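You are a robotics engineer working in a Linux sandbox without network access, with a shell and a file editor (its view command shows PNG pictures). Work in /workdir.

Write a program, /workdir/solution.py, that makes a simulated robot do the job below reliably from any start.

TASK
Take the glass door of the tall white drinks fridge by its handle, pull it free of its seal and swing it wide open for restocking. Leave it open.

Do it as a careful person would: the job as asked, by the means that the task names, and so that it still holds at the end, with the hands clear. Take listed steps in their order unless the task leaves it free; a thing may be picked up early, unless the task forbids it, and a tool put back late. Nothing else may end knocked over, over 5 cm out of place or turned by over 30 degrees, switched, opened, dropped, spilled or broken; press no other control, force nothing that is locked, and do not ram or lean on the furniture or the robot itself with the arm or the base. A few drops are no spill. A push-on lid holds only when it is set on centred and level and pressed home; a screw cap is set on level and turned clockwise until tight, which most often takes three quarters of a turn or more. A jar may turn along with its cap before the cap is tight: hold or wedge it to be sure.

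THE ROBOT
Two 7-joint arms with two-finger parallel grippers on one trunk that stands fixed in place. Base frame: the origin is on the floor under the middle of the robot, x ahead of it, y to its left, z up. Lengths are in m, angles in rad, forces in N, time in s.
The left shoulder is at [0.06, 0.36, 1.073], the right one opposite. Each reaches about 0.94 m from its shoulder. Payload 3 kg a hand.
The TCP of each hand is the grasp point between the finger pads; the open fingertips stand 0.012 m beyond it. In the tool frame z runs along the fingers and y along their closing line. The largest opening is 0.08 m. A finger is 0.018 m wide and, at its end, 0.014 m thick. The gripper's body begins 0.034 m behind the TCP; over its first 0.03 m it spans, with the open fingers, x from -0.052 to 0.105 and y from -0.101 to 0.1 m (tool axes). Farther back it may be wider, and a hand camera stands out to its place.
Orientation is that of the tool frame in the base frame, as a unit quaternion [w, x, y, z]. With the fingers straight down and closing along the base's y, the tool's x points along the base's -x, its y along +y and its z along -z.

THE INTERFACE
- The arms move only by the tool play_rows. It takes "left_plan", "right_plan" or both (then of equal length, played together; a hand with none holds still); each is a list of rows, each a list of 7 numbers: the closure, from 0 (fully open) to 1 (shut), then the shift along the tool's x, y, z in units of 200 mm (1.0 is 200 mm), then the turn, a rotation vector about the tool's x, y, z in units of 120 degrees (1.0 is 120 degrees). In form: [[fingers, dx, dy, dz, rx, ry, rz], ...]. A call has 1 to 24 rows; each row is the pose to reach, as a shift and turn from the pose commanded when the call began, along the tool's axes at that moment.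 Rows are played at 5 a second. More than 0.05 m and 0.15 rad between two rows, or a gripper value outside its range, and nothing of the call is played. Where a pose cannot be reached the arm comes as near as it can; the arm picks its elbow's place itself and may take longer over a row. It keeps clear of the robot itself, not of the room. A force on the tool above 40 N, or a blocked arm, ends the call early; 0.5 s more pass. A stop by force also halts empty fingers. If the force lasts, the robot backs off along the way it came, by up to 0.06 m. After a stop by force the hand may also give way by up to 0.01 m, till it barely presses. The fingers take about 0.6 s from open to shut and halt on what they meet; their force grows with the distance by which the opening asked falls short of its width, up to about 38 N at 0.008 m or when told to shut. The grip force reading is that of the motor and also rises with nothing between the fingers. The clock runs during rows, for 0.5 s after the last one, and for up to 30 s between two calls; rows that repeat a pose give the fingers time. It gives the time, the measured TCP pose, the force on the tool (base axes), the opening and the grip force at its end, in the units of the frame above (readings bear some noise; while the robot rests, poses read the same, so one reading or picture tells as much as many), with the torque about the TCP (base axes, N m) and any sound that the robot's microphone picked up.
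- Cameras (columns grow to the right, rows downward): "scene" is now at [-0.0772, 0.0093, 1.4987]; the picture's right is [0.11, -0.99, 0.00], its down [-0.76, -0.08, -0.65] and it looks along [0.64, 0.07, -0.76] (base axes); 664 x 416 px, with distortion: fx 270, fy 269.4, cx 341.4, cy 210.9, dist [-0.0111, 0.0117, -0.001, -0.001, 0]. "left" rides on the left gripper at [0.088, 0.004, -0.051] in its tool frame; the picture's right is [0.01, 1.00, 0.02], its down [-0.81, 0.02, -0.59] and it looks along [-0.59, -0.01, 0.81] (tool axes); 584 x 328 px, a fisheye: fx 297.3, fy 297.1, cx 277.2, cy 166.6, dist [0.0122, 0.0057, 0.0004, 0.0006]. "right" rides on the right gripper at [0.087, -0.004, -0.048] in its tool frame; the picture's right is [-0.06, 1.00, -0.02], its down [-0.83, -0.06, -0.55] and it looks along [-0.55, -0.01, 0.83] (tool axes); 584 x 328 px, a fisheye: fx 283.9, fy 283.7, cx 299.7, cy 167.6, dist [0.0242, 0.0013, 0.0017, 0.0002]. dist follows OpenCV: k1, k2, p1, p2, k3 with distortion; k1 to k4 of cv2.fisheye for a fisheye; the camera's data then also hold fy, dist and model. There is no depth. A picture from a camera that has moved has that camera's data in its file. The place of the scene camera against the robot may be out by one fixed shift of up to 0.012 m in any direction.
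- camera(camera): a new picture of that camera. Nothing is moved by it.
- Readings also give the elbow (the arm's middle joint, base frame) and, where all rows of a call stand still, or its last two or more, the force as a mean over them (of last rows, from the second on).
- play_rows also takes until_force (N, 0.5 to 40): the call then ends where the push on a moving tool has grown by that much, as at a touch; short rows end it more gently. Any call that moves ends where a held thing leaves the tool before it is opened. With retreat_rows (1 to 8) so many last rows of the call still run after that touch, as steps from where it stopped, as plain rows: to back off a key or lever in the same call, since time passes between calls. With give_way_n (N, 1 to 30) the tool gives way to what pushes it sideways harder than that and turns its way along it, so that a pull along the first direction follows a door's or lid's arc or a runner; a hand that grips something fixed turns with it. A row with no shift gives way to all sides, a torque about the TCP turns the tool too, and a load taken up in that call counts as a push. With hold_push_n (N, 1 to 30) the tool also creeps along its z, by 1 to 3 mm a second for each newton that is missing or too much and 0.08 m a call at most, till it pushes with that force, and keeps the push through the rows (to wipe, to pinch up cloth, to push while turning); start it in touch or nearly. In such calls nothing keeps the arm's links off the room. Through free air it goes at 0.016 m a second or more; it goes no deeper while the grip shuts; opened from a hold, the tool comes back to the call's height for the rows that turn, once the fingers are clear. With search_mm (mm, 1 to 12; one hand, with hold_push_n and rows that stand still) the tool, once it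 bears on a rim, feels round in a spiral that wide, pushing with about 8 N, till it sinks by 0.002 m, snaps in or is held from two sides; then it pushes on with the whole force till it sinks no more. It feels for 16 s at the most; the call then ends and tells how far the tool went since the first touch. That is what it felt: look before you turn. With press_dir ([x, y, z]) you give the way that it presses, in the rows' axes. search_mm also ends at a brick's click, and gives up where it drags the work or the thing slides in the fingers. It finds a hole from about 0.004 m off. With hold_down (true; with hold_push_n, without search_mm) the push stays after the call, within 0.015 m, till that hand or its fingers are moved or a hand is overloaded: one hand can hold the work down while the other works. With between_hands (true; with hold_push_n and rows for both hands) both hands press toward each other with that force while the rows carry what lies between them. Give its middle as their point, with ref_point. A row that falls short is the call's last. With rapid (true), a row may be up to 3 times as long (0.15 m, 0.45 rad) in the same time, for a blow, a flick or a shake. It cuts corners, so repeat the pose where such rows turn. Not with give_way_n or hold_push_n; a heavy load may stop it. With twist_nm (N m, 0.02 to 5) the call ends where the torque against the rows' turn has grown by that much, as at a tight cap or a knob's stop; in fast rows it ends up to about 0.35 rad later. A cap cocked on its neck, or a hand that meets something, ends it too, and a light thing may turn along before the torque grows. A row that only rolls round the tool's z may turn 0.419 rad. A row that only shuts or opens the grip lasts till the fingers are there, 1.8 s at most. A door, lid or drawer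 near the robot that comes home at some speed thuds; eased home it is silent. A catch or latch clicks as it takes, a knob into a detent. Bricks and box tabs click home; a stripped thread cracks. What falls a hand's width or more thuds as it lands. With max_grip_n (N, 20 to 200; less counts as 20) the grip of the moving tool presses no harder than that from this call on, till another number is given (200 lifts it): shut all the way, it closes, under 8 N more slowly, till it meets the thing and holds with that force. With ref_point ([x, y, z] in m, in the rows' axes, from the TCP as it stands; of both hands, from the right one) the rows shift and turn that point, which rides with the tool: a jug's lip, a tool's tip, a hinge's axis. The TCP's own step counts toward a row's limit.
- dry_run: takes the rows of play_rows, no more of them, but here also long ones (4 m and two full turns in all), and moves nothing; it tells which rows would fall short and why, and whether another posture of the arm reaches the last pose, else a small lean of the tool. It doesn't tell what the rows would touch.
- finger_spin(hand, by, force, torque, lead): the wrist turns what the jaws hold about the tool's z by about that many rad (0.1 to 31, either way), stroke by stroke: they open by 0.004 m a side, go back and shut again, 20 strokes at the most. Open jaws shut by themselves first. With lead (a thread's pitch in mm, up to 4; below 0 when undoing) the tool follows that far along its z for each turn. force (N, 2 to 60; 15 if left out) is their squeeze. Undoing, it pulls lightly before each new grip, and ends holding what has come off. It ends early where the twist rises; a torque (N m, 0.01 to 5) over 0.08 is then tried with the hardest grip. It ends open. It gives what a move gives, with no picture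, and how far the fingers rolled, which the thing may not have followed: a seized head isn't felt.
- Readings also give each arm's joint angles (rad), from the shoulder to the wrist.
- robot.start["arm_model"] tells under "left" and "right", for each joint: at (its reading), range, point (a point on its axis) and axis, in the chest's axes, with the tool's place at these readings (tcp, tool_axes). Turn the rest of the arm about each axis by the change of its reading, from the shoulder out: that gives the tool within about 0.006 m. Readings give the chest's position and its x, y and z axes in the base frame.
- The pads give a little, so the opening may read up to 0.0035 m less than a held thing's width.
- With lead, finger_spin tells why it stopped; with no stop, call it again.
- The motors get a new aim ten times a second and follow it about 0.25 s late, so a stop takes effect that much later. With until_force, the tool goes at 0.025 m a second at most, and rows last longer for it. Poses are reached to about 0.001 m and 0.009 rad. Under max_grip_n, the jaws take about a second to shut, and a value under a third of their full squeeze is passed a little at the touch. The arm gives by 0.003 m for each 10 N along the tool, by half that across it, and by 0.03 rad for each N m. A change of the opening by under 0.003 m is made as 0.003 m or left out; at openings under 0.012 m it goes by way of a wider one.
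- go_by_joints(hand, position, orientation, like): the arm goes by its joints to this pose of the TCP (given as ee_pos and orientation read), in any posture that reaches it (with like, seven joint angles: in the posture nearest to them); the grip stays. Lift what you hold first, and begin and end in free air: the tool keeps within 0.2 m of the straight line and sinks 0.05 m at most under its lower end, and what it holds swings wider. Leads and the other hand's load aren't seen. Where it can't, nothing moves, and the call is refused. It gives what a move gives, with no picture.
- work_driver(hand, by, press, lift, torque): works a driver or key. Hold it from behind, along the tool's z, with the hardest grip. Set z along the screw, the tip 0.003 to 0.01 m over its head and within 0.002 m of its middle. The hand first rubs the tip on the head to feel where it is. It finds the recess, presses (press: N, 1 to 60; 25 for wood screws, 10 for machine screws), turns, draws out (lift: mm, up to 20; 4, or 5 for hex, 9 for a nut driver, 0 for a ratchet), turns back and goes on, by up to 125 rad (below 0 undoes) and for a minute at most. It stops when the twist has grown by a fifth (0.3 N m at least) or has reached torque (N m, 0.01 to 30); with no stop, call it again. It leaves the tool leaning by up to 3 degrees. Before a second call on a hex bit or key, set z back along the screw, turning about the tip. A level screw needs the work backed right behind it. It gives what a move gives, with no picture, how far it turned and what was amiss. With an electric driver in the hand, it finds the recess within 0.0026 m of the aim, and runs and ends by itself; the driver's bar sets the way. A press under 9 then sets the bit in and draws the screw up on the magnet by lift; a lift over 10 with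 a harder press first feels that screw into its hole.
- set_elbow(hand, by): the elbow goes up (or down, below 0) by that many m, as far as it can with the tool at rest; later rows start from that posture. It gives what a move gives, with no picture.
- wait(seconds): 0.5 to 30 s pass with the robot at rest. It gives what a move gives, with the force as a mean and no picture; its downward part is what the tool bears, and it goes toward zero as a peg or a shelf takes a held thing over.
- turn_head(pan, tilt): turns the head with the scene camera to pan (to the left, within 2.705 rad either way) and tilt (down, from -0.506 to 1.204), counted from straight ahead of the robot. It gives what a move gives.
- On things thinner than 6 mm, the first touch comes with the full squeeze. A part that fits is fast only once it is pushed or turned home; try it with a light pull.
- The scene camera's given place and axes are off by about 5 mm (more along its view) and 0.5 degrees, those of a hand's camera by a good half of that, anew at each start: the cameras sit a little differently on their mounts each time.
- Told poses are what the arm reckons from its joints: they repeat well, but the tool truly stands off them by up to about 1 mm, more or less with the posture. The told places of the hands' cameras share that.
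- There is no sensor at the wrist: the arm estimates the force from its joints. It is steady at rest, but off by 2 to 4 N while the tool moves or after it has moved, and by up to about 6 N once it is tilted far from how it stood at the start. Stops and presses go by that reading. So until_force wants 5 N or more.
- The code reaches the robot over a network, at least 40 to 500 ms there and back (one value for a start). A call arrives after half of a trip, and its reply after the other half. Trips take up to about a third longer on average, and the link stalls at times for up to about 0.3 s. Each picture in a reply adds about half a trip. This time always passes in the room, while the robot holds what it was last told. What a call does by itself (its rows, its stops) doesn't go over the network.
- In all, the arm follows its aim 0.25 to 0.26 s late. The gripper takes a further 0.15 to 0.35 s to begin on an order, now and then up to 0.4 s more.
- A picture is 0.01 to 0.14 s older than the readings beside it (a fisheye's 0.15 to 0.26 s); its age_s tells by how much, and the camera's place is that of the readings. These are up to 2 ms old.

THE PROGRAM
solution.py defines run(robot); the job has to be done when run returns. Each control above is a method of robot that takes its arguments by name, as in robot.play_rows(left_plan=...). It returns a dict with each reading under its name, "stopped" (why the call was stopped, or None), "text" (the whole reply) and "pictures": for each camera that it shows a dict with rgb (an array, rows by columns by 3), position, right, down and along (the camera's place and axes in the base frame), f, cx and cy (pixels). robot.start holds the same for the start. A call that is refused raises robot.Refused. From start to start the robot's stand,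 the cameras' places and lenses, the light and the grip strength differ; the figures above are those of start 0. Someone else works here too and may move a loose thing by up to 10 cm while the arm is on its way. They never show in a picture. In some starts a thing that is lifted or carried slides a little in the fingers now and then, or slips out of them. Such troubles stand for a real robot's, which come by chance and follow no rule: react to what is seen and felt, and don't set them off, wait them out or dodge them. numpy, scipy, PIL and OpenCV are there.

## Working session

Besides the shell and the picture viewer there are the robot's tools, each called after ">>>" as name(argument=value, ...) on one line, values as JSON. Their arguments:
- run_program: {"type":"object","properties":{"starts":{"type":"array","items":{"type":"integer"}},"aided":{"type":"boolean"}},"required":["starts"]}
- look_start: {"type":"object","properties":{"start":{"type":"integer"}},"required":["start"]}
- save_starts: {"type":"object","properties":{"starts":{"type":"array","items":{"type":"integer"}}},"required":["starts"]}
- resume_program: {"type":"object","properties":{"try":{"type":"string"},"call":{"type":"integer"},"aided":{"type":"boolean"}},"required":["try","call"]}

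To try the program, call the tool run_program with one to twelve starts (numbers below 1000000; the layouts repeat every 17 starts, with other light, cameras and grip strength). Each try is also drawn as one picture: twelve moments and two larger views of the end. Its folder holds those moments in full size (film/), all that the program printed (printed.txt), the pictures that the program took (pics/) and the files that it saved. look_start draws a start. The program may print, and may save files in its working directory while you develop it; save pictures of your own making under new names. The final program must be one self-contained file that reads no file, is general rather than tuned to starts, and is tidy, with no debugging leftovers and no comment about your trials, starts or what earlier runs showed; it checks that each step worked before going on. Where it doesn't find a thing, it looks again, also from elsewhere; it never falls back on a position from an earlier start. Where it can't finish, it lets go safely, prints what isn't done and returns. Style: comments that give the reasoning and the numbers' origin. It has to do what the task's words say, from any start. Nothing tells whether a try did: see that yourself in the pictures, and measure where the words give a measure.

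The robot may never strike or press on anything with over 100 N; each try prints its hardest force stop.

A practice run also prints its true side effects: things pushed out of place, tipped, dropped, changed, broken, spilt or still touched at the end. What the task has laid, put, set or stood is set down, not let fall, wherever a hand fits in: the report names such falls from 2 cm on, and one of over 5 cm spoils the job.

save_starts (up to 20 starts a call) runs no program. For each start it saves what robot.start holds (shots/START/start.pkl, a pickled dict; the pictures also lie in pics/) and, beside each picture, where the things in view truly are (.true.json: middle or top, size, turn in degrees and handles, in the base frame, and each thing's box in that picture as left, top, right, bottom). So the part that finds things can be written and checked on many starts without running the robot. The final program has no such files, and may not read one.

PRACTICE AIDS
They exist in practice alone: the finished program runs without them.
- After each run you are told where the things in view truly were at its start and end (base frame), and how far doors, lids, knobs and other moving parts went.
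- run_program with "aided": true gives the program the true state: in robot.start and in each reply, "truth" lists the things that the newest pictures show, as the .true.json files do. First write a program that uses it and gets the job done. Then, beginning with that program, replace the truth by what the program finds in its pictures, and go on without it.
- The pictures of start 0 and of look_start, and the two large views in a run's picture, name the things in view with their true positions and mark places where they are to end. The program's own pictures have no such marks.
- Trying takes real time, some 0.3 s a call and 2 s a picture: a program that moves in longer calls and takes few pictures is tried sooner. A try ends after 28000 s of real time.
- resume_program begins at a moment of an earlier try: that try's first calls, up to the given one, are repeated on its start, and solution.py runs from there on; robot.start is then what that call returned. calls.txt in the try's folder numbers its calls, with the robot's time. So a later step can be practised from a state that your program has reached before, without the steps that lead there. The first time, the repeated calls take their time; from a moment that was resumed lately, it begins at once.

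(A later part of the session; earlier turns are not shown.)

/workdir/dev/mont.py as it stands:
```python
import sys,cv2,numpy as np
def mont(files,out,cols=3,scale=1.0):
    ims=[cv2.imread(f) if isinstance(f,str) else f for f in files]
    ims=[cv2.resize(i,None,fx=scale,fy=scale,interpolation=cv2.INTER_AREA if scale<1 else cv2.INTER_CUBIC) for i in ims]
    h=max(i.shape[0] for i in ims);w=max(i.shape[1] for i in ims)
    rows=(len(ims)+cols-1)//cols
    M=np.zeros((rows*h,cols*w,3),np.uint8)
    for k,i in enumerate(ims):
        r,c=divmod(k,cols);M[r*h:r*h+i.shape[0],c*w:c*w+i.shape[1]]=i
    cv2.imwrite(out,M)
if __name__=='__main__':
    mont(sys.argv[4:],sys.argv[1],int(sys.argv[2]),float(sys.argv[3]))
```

View /workdir/pics/a.png

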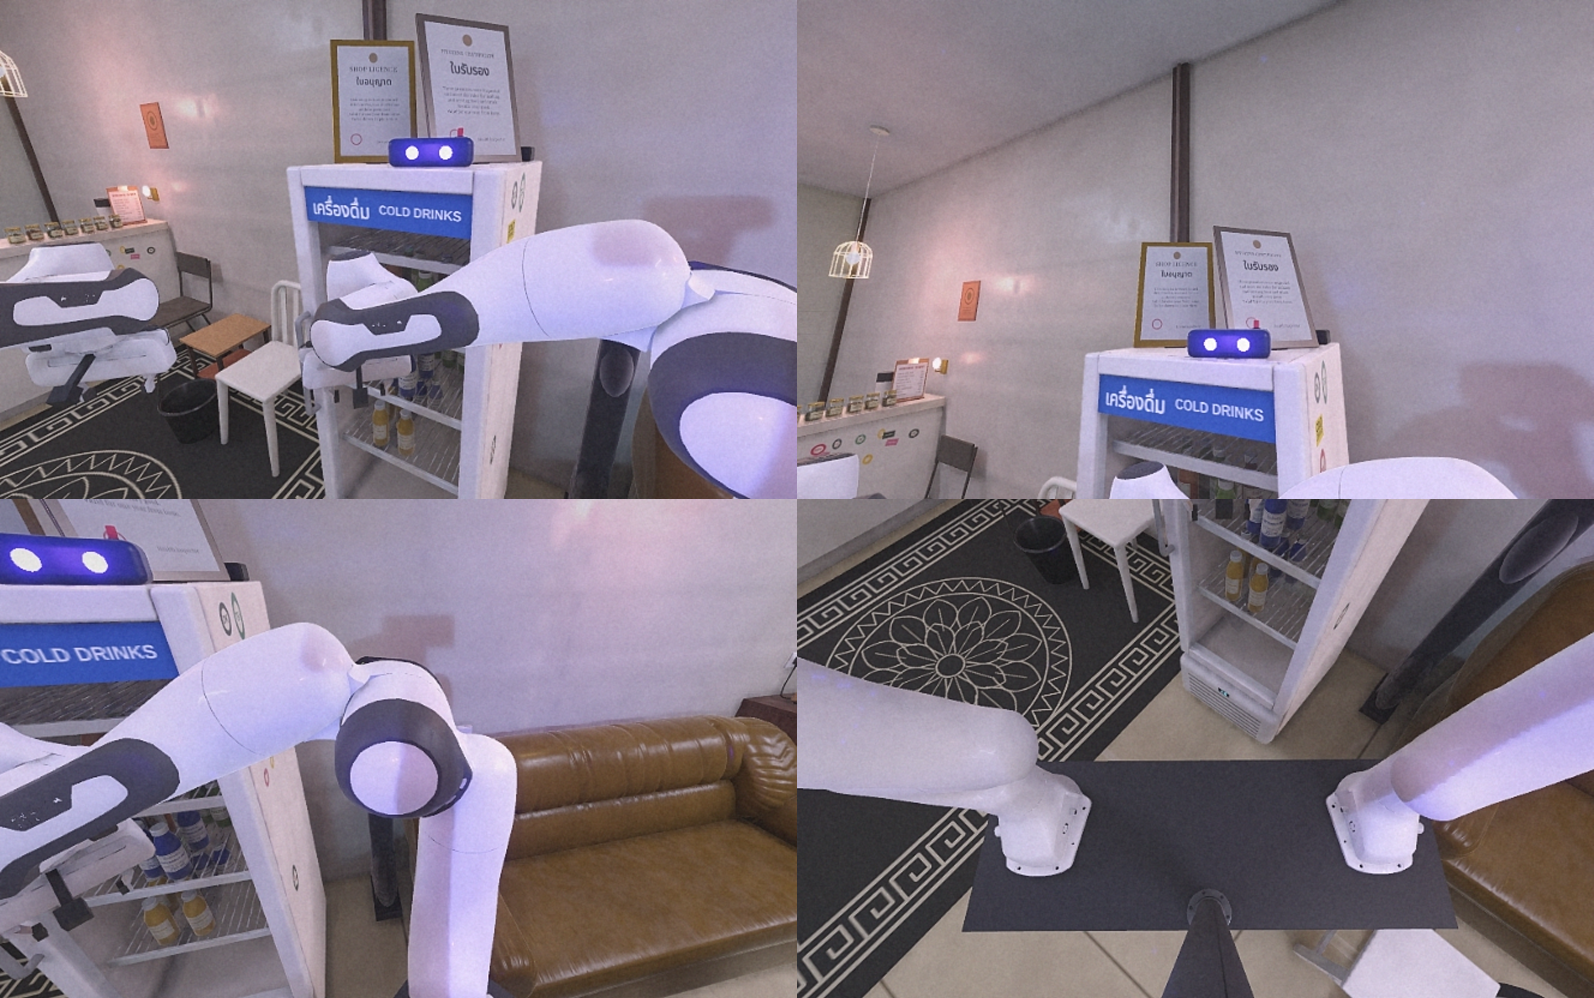

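```bash
cd /workdir; cat > dev/lib.py <<'E'
import numpy as np, cv2, json, pickle
from scipy.spatial.transform import Rotation as Rot
def load(path):
    c=json.load(open(path+'.json'))
    for k in ('position','right','down','along','dist'): c[k]=np.array(c[k],float)
    c['rgb']=cv2.imread(path+'.png')[:,:,::-1].copy()
    return c
def project(c,P):
    P=np.atleast_2d(P)-c['position']
    X=np.stack([P@c['right'],P@c['down'],P@c['along']],-1)
    k=c['dist']
    if c['model']=='fisheye':
        r=np.hypot(X[...,0],X[...,1])+1e-12;t=np.arctan2(r,X[...,2])
        d=t*(1+k[0]*t**2+k[1]*t**4+k[2]*t**6+k[3]*t**8)/r
        x,y=X[...,0]*d,X[...,1]*d
    else:
        a,b=X[...,0]/X[...,2],X[...,1]/X[...,2];r2=a*a+b*b
        s=1+k[0]*r2+k[1]*r2**2+k[4]*r2**3
        x=a*s+2*k[2]*a*b+k[3]*(r2+2*a*a);y=b*s+k[2]*(r2+2*b*b)+2*k[3]*a*b
    return np.stack([c['f']*x+c['cx'],c['fy']*y+c['cy']],-1)
def ray(c,px):
    px=np.array(px,float).reshape(-1,1,2)
    K=np.array([[c['f'],0,c['cx']],[0,c['fy'],c['cy']],[0,0,1]])
    u=(cv2.fisheye.undistortPoints(px,K,c['dist']) if c['model']=='fisheye' else cv2.undistortPoints(px,K,c['dist'])).reshape(-1,2)
    d=u[:,:1]*c['right']+u[:,1:]*c['down']+c['along']
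    return d/np.linalg.norm(d,axis=1,keepdims=True)
def truth(i):
    return json.load(open(f'/workdir/shots/{i}/pics/000_scene.true.json'))['things'][0]
class Arm:
    def __init__(s,m,chest=(0,0,1.073)):
        s.at=np.array(m['at']);s.rng=np.array(m['range']);s.p=np.array(m['point'])+chest;s.a=np.array(m['axis']);s.a/=np.linalg.norm(s.a,axis=1,keepdims=True)
        s.tcp=np.array(m['tcp'])+chest;s.R=np.array(m['tool_axes']).T
    def fk(s,q):
        R=np.eye(3);t=np.zeros(3);P=[];A=[]
        for i in range(7):
            p=R@s.p[i]+t;a=R@s.a[i];P.append(p);A.append(a)
            Ri=cv2.Rodrigues(a*(q[i]-s.at[i]))[0]
            R=Ri@R;t=Ri@(t-p)+p
        return R@s.tcp+t,R@s.R,np.array(P),np.array(A)
    def ik(s,p,R,q,it=60,null=None):
        q=np.array(q,float)
        for _ in range(it):
            x,Rx,P,A=s.fk(q)
            e=np.r_[p-x,0.3*cv2.Rodrigues(R@Rx.T)[0].ravel()]
            J=np.vstack([np.cross(A,x-P).T,0.3*A.T])
            dq=J.T@np.linalg.solve(J@J.T+1e-4*np.eye(6),e)
            dq*=min(1,0.4/(abs(dq).max()+1e-9))
            q=np.clip(q+dq,s.rng[:,0],s.rng[:,1])
            if np.linalg.norm(e)<1e-4:break
        return q,np.linalg.norm(e)
E
cd dev; python3 -c "
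from lib import *
c=load('../runs/004_start0/pics/018_scene')
print(c['position'])
for px in [(1040-797,760-499),(1400-797,760-499),(962-797,931-499),(1458-797,929-499),(1209-797,908-499),(1187-797,908-499)]:
    d=ray(c,np.array(px)/1.2)[0];print(c['position']+d*(0.74-c['position'][2])/d[2])
for n in ['002','004','006','008','010','012','014','016']:
    print(load('../runs/004_start0/pics/%s_scene'%n)['position'])
"
cat > ../solution.py <<'E'
import numpy as np
from scipy.spatial.transform import Rotation as Rot
def pose(r,h):
    w,x,y,z=r[h+'_orientation']
    return np.array(r[h+'_ee_pos']),Rot.from_quat([x,y,z,w])
def move(robot,r,h,p,R,g=0,**kw):
    p0,R0=pose(r,h)
    d=R0.inv().apply(p-p0);w=(R0.inv()*R).as_rotvec()
    n=int(np.ceil(max(np.linalg.norm(d)/0.04,np.linalg.norm(w)/0.14,1)))
    rows=[[g,*(d*k/n/0.2),*(w*k/n/np.radians(120))] for k in range(1,n+1)]
    r=robot.play_rows(**{h+'_plan':[[float(v) for v in x] for x in rows]},**kw)
    print(h,r['stopped'],np.round(p,3),r[h+'_ee_pos'],r[h+'_joint angles'],r[h+'_elbow'],list(r['pictures']))
    return r
def level(yaw,pitch=0):
    z=np.array([np.cos(yaw)*np.cos(pitch),np.sin(yaw)*np.cos(pitch),-np.sin(pitch)]);y=np.array([-np.sin(yaw),np.cos(yaw),0])
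    return Rot.from_matrix(np.column_stack([np.cross(y,z),y,z]))
def run(robot):
    r=robot.start
    t=r['truth'];print(t)
    t=[x for x in (t if isinstance(t,list) else t['things']) if 'door' in x['name']][0]
    H=np.array(t['handles'][0]);P=np.array(t['pivot'])
    a=np.arctan2(*(H-P)[1::-1])-np.radians(10)
    S=np.array([0.06,-0.36,0])
    for az,rad,z in [(40,0.3,1.15),(40,0.17,1.25),(0,0.17,1.25),(-40,0.17,1.25),(-80,0.2,1.25),(-100,0.4,1.15)]:
        az=np.radians(az)
        r=move(robot,r,'right',S+[rad*np.cos(az),rad*np.sin(az),z],level(az,np.pi/2))
    print(r['text'])
    for pan,tilt in [(-0.2,0.3),(-0.2,0.6)]:
        robot.turn_head(pan=pan,tilt=tilt);robot.camera(camera='scene')
    for dy,dist,pitch,dz in [(0,0.25,35,0.1),(0,0.15,35,0.05),(-40,0.15,35,0.05),(-75,0.15,35,0.05),(-30,0.15,35,0.05),(25,0.15,35,0.05),(0,0.08,0,0)]:
        yaw=a-np.pi/2+np.radians(dy)
        r=move(robot,r,'left',H-dist*np.array([np.cos(yaw),np.sin(yaw),0])+[0,0,dz],level(yaw,np.radians(pitch)))
        robot.camera(camera='left')
E
```

```text
[-0.1026 -0.      1.4736]
[0.16082106 0.40085981 0.74      ]
[ 0.15999529 -0.46710009  0.74      ]
[-0.20346733  0.48880337  0.74      ]
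[-0.2016007  -0.50518621  0.74      ]
[-0.16259566 -0.0048562   0.74      ]
[-0.16252792  0.040259    0.74      ]
[-0.058  -0.0216  1.5556]
[-0.0675 -0.0196  1.6084]
[-0.099  -0.0819  1.5346]
[-0.167  -0.1011  1.524 ]
[-0.2451 -0.0606  1.524 ]
[-0.0911  0.0751  1.5345]
[-0.1669  0.1012  1.524 ]
[-0.2449  0.0609  1.524 ]
```

>>> run_program(starts=[0], aided=true)

```text
start 0: the program ran to its end; ended at 29 s after 24 calls; force stops 0; side effects: none; picture: runs/005_start0/film.png
truly, at the start (base frame, m): drinks fridge door middle [0.676, -0.098, 0.912], turned to 0.0 degrees (shut 0.0, open 105.0); herbal drink bottle middle [0.717, -0.214, 1.176], turned -105.0 degrees; herbal drink bottle middle [0.742, -0.169, 0.936], turned -98.0 degrees; herbal drink bottle middle [0.796, -0.136, 0.936], turned -93.0 degrees; herbal drink bottle middle [0.885, -0.155, 1.176], turned 179.0 degrees; herbal drink bottle middle [0.81, -0.242, 0.936], turned -117.0 degrees
truly, at the end (base frame, m): drinks fridge door middle [0.676, -0.098, 0.912], turned to 0.0 degrees (shut 0.0, open 105.0); herbal drink bottle middle [0.796, -0.136, 0.936], turned -93.0 degrees; herbal drink bottle middle [0.742, -0.169, 0.936], turned -98.0 degrees; herbal drink bottle middle [0.888, -0.137, 0.936], turned -118.0 degrees; herbal drink bottle middle [0.915, -0.056, 1.176], turned -164.0 degrees; herbal drink bottle middle [0.809, -0.089, 0.696], turned -148.0 degrees; herbal drink bottle middle [0.885, -0.155, 1.176], turned 179.0 degrees; herbal drink bottle middle [0.81, -0.242, 0.936], turned -117.0 degrees; herbal drink bottle middle [0.755, -0.164, 0.696], turned -114.0 degrees; herbal drink bottle middle [0.996, -0.163, 0.936], turned -149.0 degrees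; herbal drink bottle middle [0.717, -0.214, 1.176], turned -105.0 degrees; herbal drink bottle middle [0.952, -0.204, 0.936], turned -166.0 degrees
truly, parts that move: drinks fridge door turns from 0 (shut) to 105 (open) degrees: 0 at the start, 0 to 0 on the way, 0 at the end
 [-0.0852, -0.4669, 1.3451] []
right None [ 0.19  -0.251  1.25 ] [0.1904, -0.2508, 1.2501] [0.663, -1.189, 0.014, 2.468, 0.012, 1.861, -0.028] [-0.1481, -0.5199, 1.2681] []
right None [ 0.23 -0.36  1.25] [0.2306, -0.361, 1.25] [0.349, -1.206, -0.138, 2.461, -0.126, 1.881, 0.262] [-0.1859, -0.4609, 1.2622] []
right None [ 0.19  -0.469  1.25 ] [0.1891, -0.4692, 1.2508] [0.021, -1.278, -0.25, 2.447, -0.257, 1.946, 0.552] [-0.219, -0.3861, 1.2411] []
right None [ 0.095 -0.557  1.25 ] [0.0953, -0.5567, 1.2509] [-0.3, -1.316, -0.386, 2.396, -0.417, 2.005, 0.806] [-0.2231, -0.305, 1.226] []
right None [-0.009 -0.754  1.15 ] [-0.0099, -0.7538, 1.1496] [-0.284, -1.194, -0.93, 2.285, -0.867, 1.752, 0.791] [-0.2229, -0.3459, 1.235] []
time_s: 11.2
left_ee_pos: [0.5507, 0.415, 1.1304]
left_orientation: [-0.001, 0.0, 1.0, 0.0]
left_wrist_force: [-0.3, 0.1, -0.5]
left_ft_torque: [0.05, -0.03, -0.1]
left_opening: 0.0801
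left_grasp_force: 0.2
left_joint angles: [-0.075, -0.201, -0.035, 2.14, -0.009, 1.203, -0.105]
left_elbow: [0.0781, 0.3639, 1.3991]
right_ee_pos: [-0.0099, -0.7538, 1.1496]
right_orientation: [-0.001, 0.764, 0.645, -0.003]
right_wrist_force: [0.5, 1.7, 0.3]
right_ft_torque: [-0.12, 0.24, -0.02]
right_opening: 0.0801
right_grasp_force: 0.0
right_joint angles: [-0.284, -1.194, -0.93, 2.285, -0.867, 1.752, 0.791]
right_elbow: [-0.2229, -0.3459, 1.235]
right joints allow a turn about the tool's z of: [1.92, -4.712]
chest position: [-0.0, -0.0, 1.073]
chest axes: [[1.0, 0.0, 0.0], [0.0, 1.0, 0.0], [0.0, 0.0, 1.0]]
head pan, tilt: [0.106, 0.867]
left None [0.599 0.298 1.058] [0.599, 0.2979, 1.0579] [0.485, -0.168, -0.422, 2.447, 1.484, 0.508, -1.981] [0.095, 0.3801, 1.397] []
left None [0.671 0.229 1.008] [0.6712, 0.2311, 1.0091] [0.536, 0.161, -0.365, 2.196, 1.749, 0.515, -2.089] [0.1839, 0.3209, 1.3732] []
left None [0.763 0.274 1.008] [0.7627, 0.2745, 1.0079] [0.22, 0.618, -0.405, 1.536, 1.241, 1.389, -2.087] [0.3058, 0.3377, 1.287] []
left None [0.851 0.256 1.008] [0.8141, 0.2644, 1.008] [-0.056, 1.267, -0.246, 0.379, 1.141, 1.854, -1.861] [0.384, 0.3979, 1.091] []
left None [0.737 0.269 1.008] [0.7368, 0.2684, 1.0084] [0.298, 0.463, -0.414, 1.784, 1.312, 1.18, -2.08] [0.2691, 0.331, 1.322] []
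left None [0.637 0.173 1.008] [0.6366, 0.1727, 1.007] [0.895, 0.194, -0.539, 2.091, 2.786, 0.079, -2.688] [0.1741, 0.2851, 1.369] []
left None [0.721 0.18  0.958] [0.7218, 0.1807, 0.9589] [0.607, 0.524, -0.508, 2.124, 2.525, 1.255, -2.625] [0.2639, 0.2668, 1.3111] []
```

```bash
cd /workdir; ls runs/005_start0/pics/*.png; python3 dev/mont.py pics/a.png 1 2 $(ls runs/005_start0/pics/*scene.png | tail -2);  python3 dev/mont.py pics/b.png 2 1.4 $(ls runs/005_start0/pics/*left.png | tail -7)
```

```text
runs/005_start0/pics/000_left.png
runs/005_start0/pics/000_right.png
runs/005_start0/pics/000_scene.png
runs/005_start0/pics/010_scene.png
runs/005_start0/pics/012_scene.png
runs/005_start0/pics/014_left.png
runs/005_start0/pics/016_left.png
runs/005_start0/pics/019_left.png
runs/005_start0/pics/021_left.png
runs/005_start0/pics/023_left.png
runs/005_start0/pics/026_left.png
runs/005_start0/pics/028_left.png
```

View /workdir/pics/a.png

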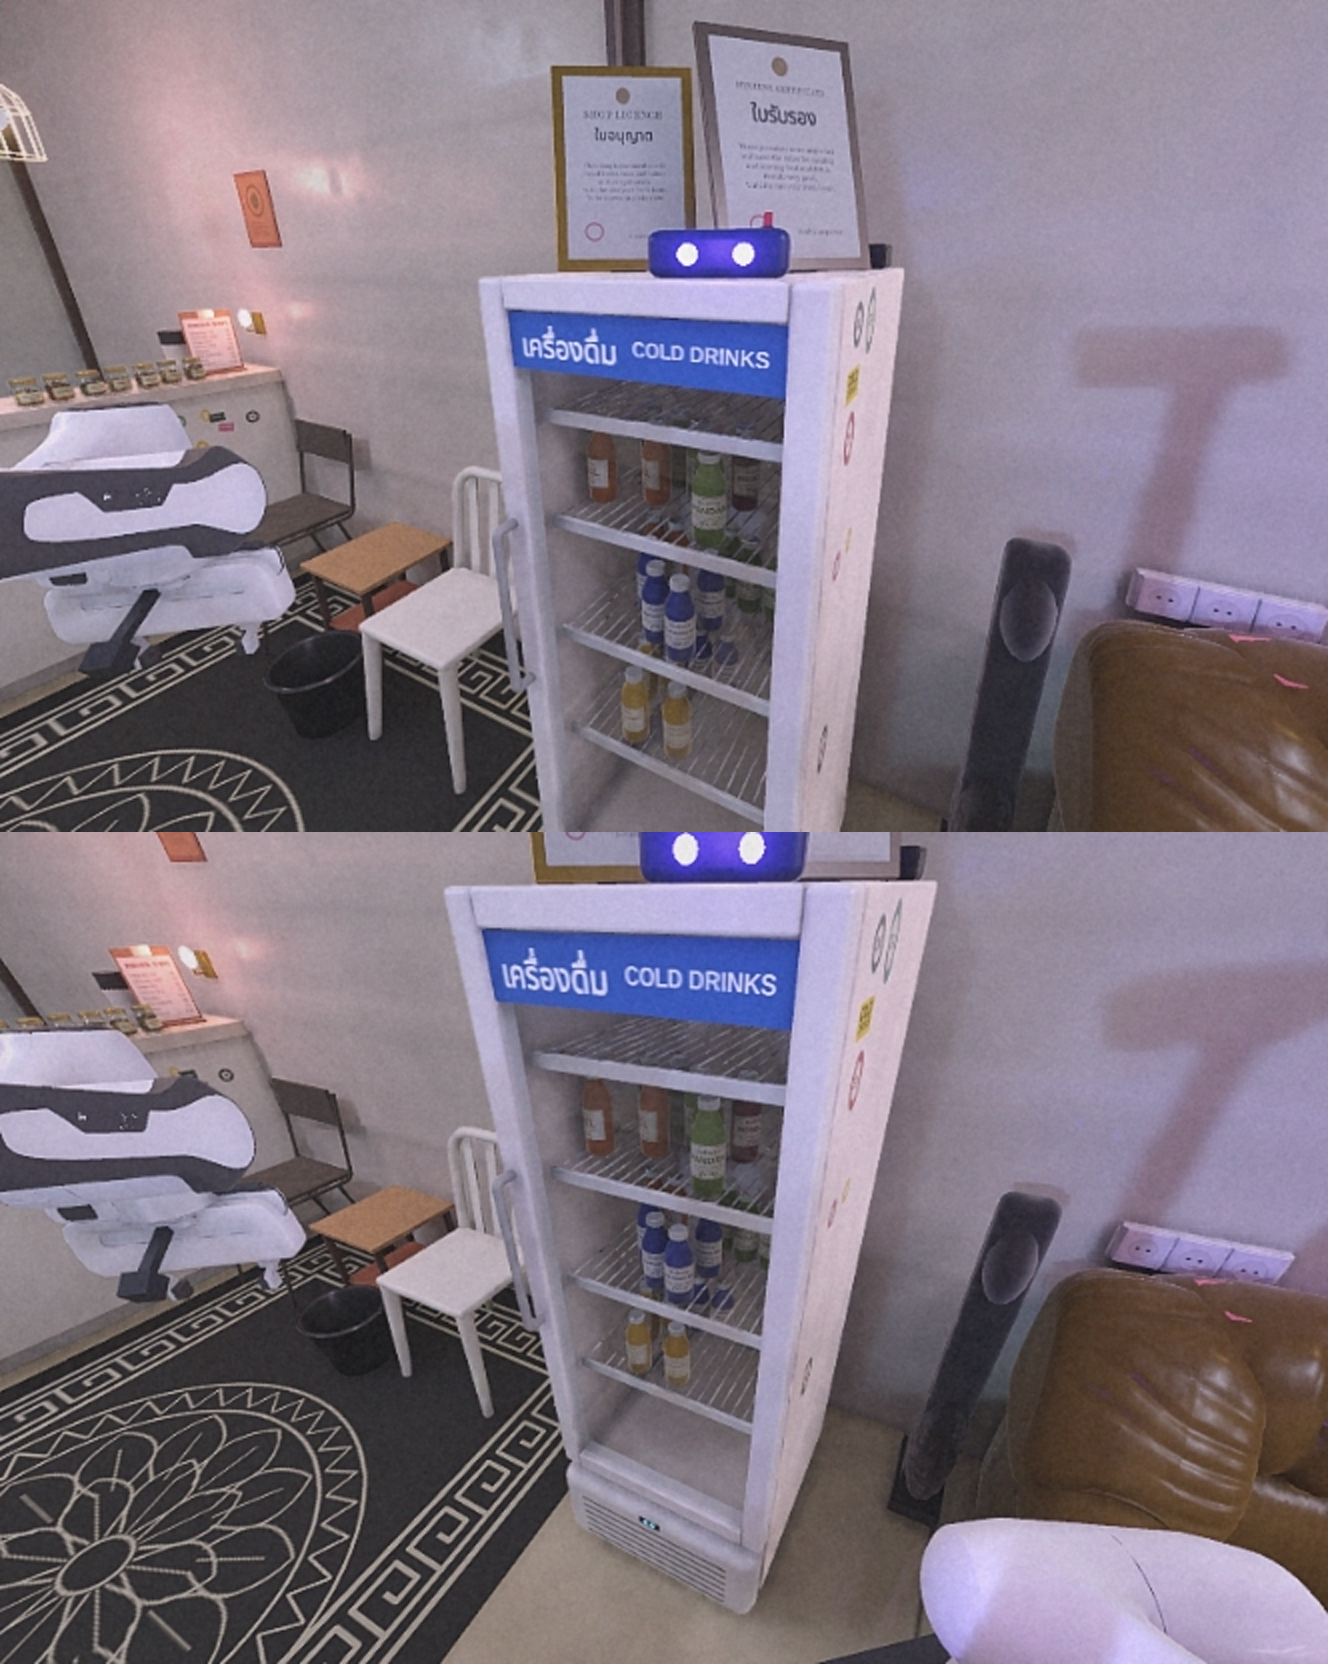

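View /workdir/pics/b.png

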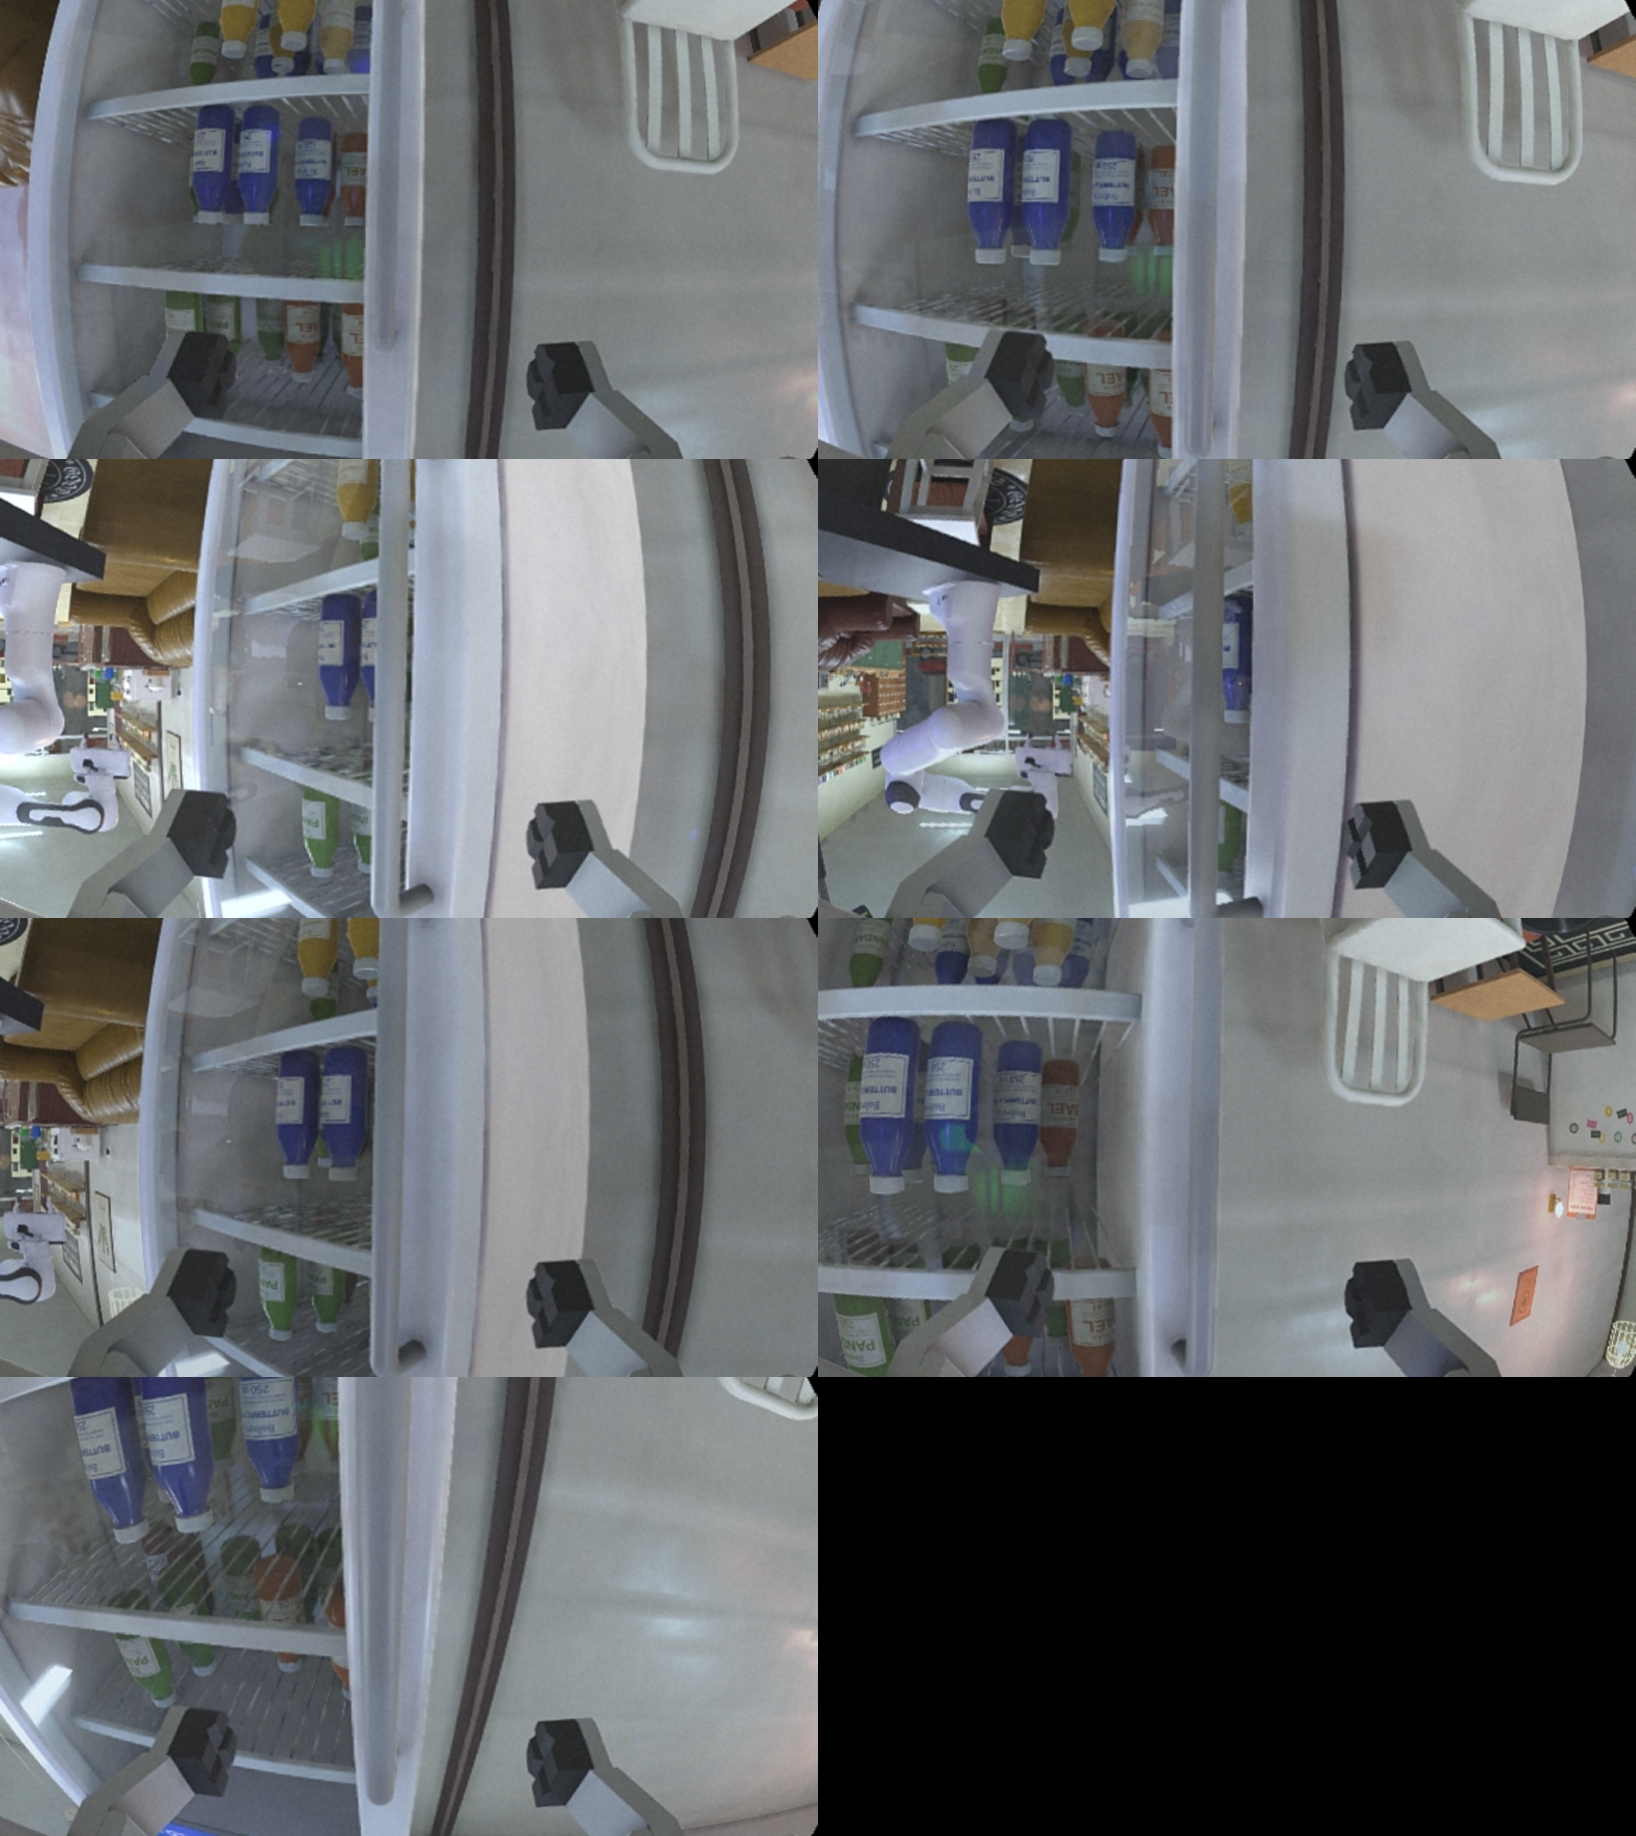

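```bash
cd /workdir/dev; python3 -c "
from lib import *
t=truth(0);P=np.array(t['pivot']);H=np.array(t['handles'][0])
names=['014','016','019','021','023','026','028']
C=[load('../runs/005_start0/pics/%s_left'%n) for n in names]
def tri(obs,d2=True):
    A=0;b=0;L=[]
    for k,x,y in obs:
        c=C[k];px=np.array([x-818*(k%2),y-459*(k//2)])/1.4-0.14
        d=ray(c,px)[0];o=c['position']
        if d2: d=d[:2]/np.linalg.norm(d[:2]);o=o[:2]
        M=np.eye(len(d))-np.outer(d,d);A=A+M;b=b+M@o;L.append((M,o))
    X=np.linalg.solve(A,b)
    return X,[round(np.linalg.norm(M@(X-o)),4) for M,o in L]
for n,o in dict(bar=[(0,386,200),(1,1200,230),(2,392,690),(3,1206,690),(4,391,1150),(5,1203,1150),(6,378,1700)],
  outer=[(0,423,200),(1,1245,230),(6,440,1600)],inner=[(0,365,200),(1,1176,230),(2,416,690),(3,1252,690),(5,1139,1150),(6,347,1600)],seal=[(2,506,690),(3,1355,690),(4,486,1150)],back=[(2,646,690),(3,1585,690),(4,589,1150)],hingeouter=[(0,28,230),(2,193,690),(3,1111,690),(4,140,1150)]).items():
    X,res=tri(o);d=X-P[:2];print(n,X,res,np.hypot(*d),np.degrees(np.arctan2(d[1],d[0])))
print(tri([(0,386,350),(1,1200,457),(4,385,1374),(6,380,1803)],False))
for n in ['010','012']:
    c=load('../runs/005_start0/pics/%s_scene'%n)
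    a=np.radians(46.0);u=np.array([np.cos(a),np.sin(a),0]);v=np.array([-u[1],u[0],0])
    U,Z=np.meshgrid(np.arange(0.65,-0.1,-0.002),np.arange(1.7,-0.1,-0.002))
    px=project(c,P+U[...,None]*u+0.04*v+Z[...,None]*[0,0,1]).astype(np.float32)
    cv2.imwrite('../pics/r%s.png'%n,cv2.remap(c['rgb'],px[...,0],px[...,1],cv2.INTER_CUBIC)[:,:,::-1])
"; python3 mont.py ../pics/a.png 2 1 ../pics/r010.png ../pics/r012.png
```

```text
bar [0.78100458 0.12292678] [np.float64(0.0018), np.float64(0.0003), np.float64(0.0011), np.float64(0.0014), np.float64(0.0016), np.float64(0.0004), np.float64(0.0004)] 0.49669344068341487 55.82489825782313
outer [0.8489844  0.10333547] [np.float64(0.0004), np.float64(0.0005), np.float64(0.0001)] 0.5230120657876024 48.437641449282914
inner [0.80197288 0.07372377] [np.float64(0.0016), np.float64(0.0032), np.float64(0.0023), np.float64(0.0035), np.float64(0.0039), np.float64(0.0024)] 0.46992319641773994 50.33151826202842
seal [0.86655438 0.08627124] [np.float64(0.0008), np.float64(0.0003), np.float64(0.0005)] 0.5224737842401173 45.75349750923554
back [ 1.29245151 -0.25893168] [np.float64(0.0005), np.float64(0.0002), np.float64(0.0003)] 0.7909858123707495 2.1060642940766967
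hingeouter [ 0.49572238 -0.29826561] [np.float64(0.0006), np.float64(0.0007), np.float64(0.0011), np.float64(0.0009)] 0.012032921328105238 -121.4466025271446
(array([0.77923995, 0.1261925 , 1.11665113]), [np.float64(0.0019), np.float64(0.0013), np.float64(0.0029), np.float64(0.002)])
```

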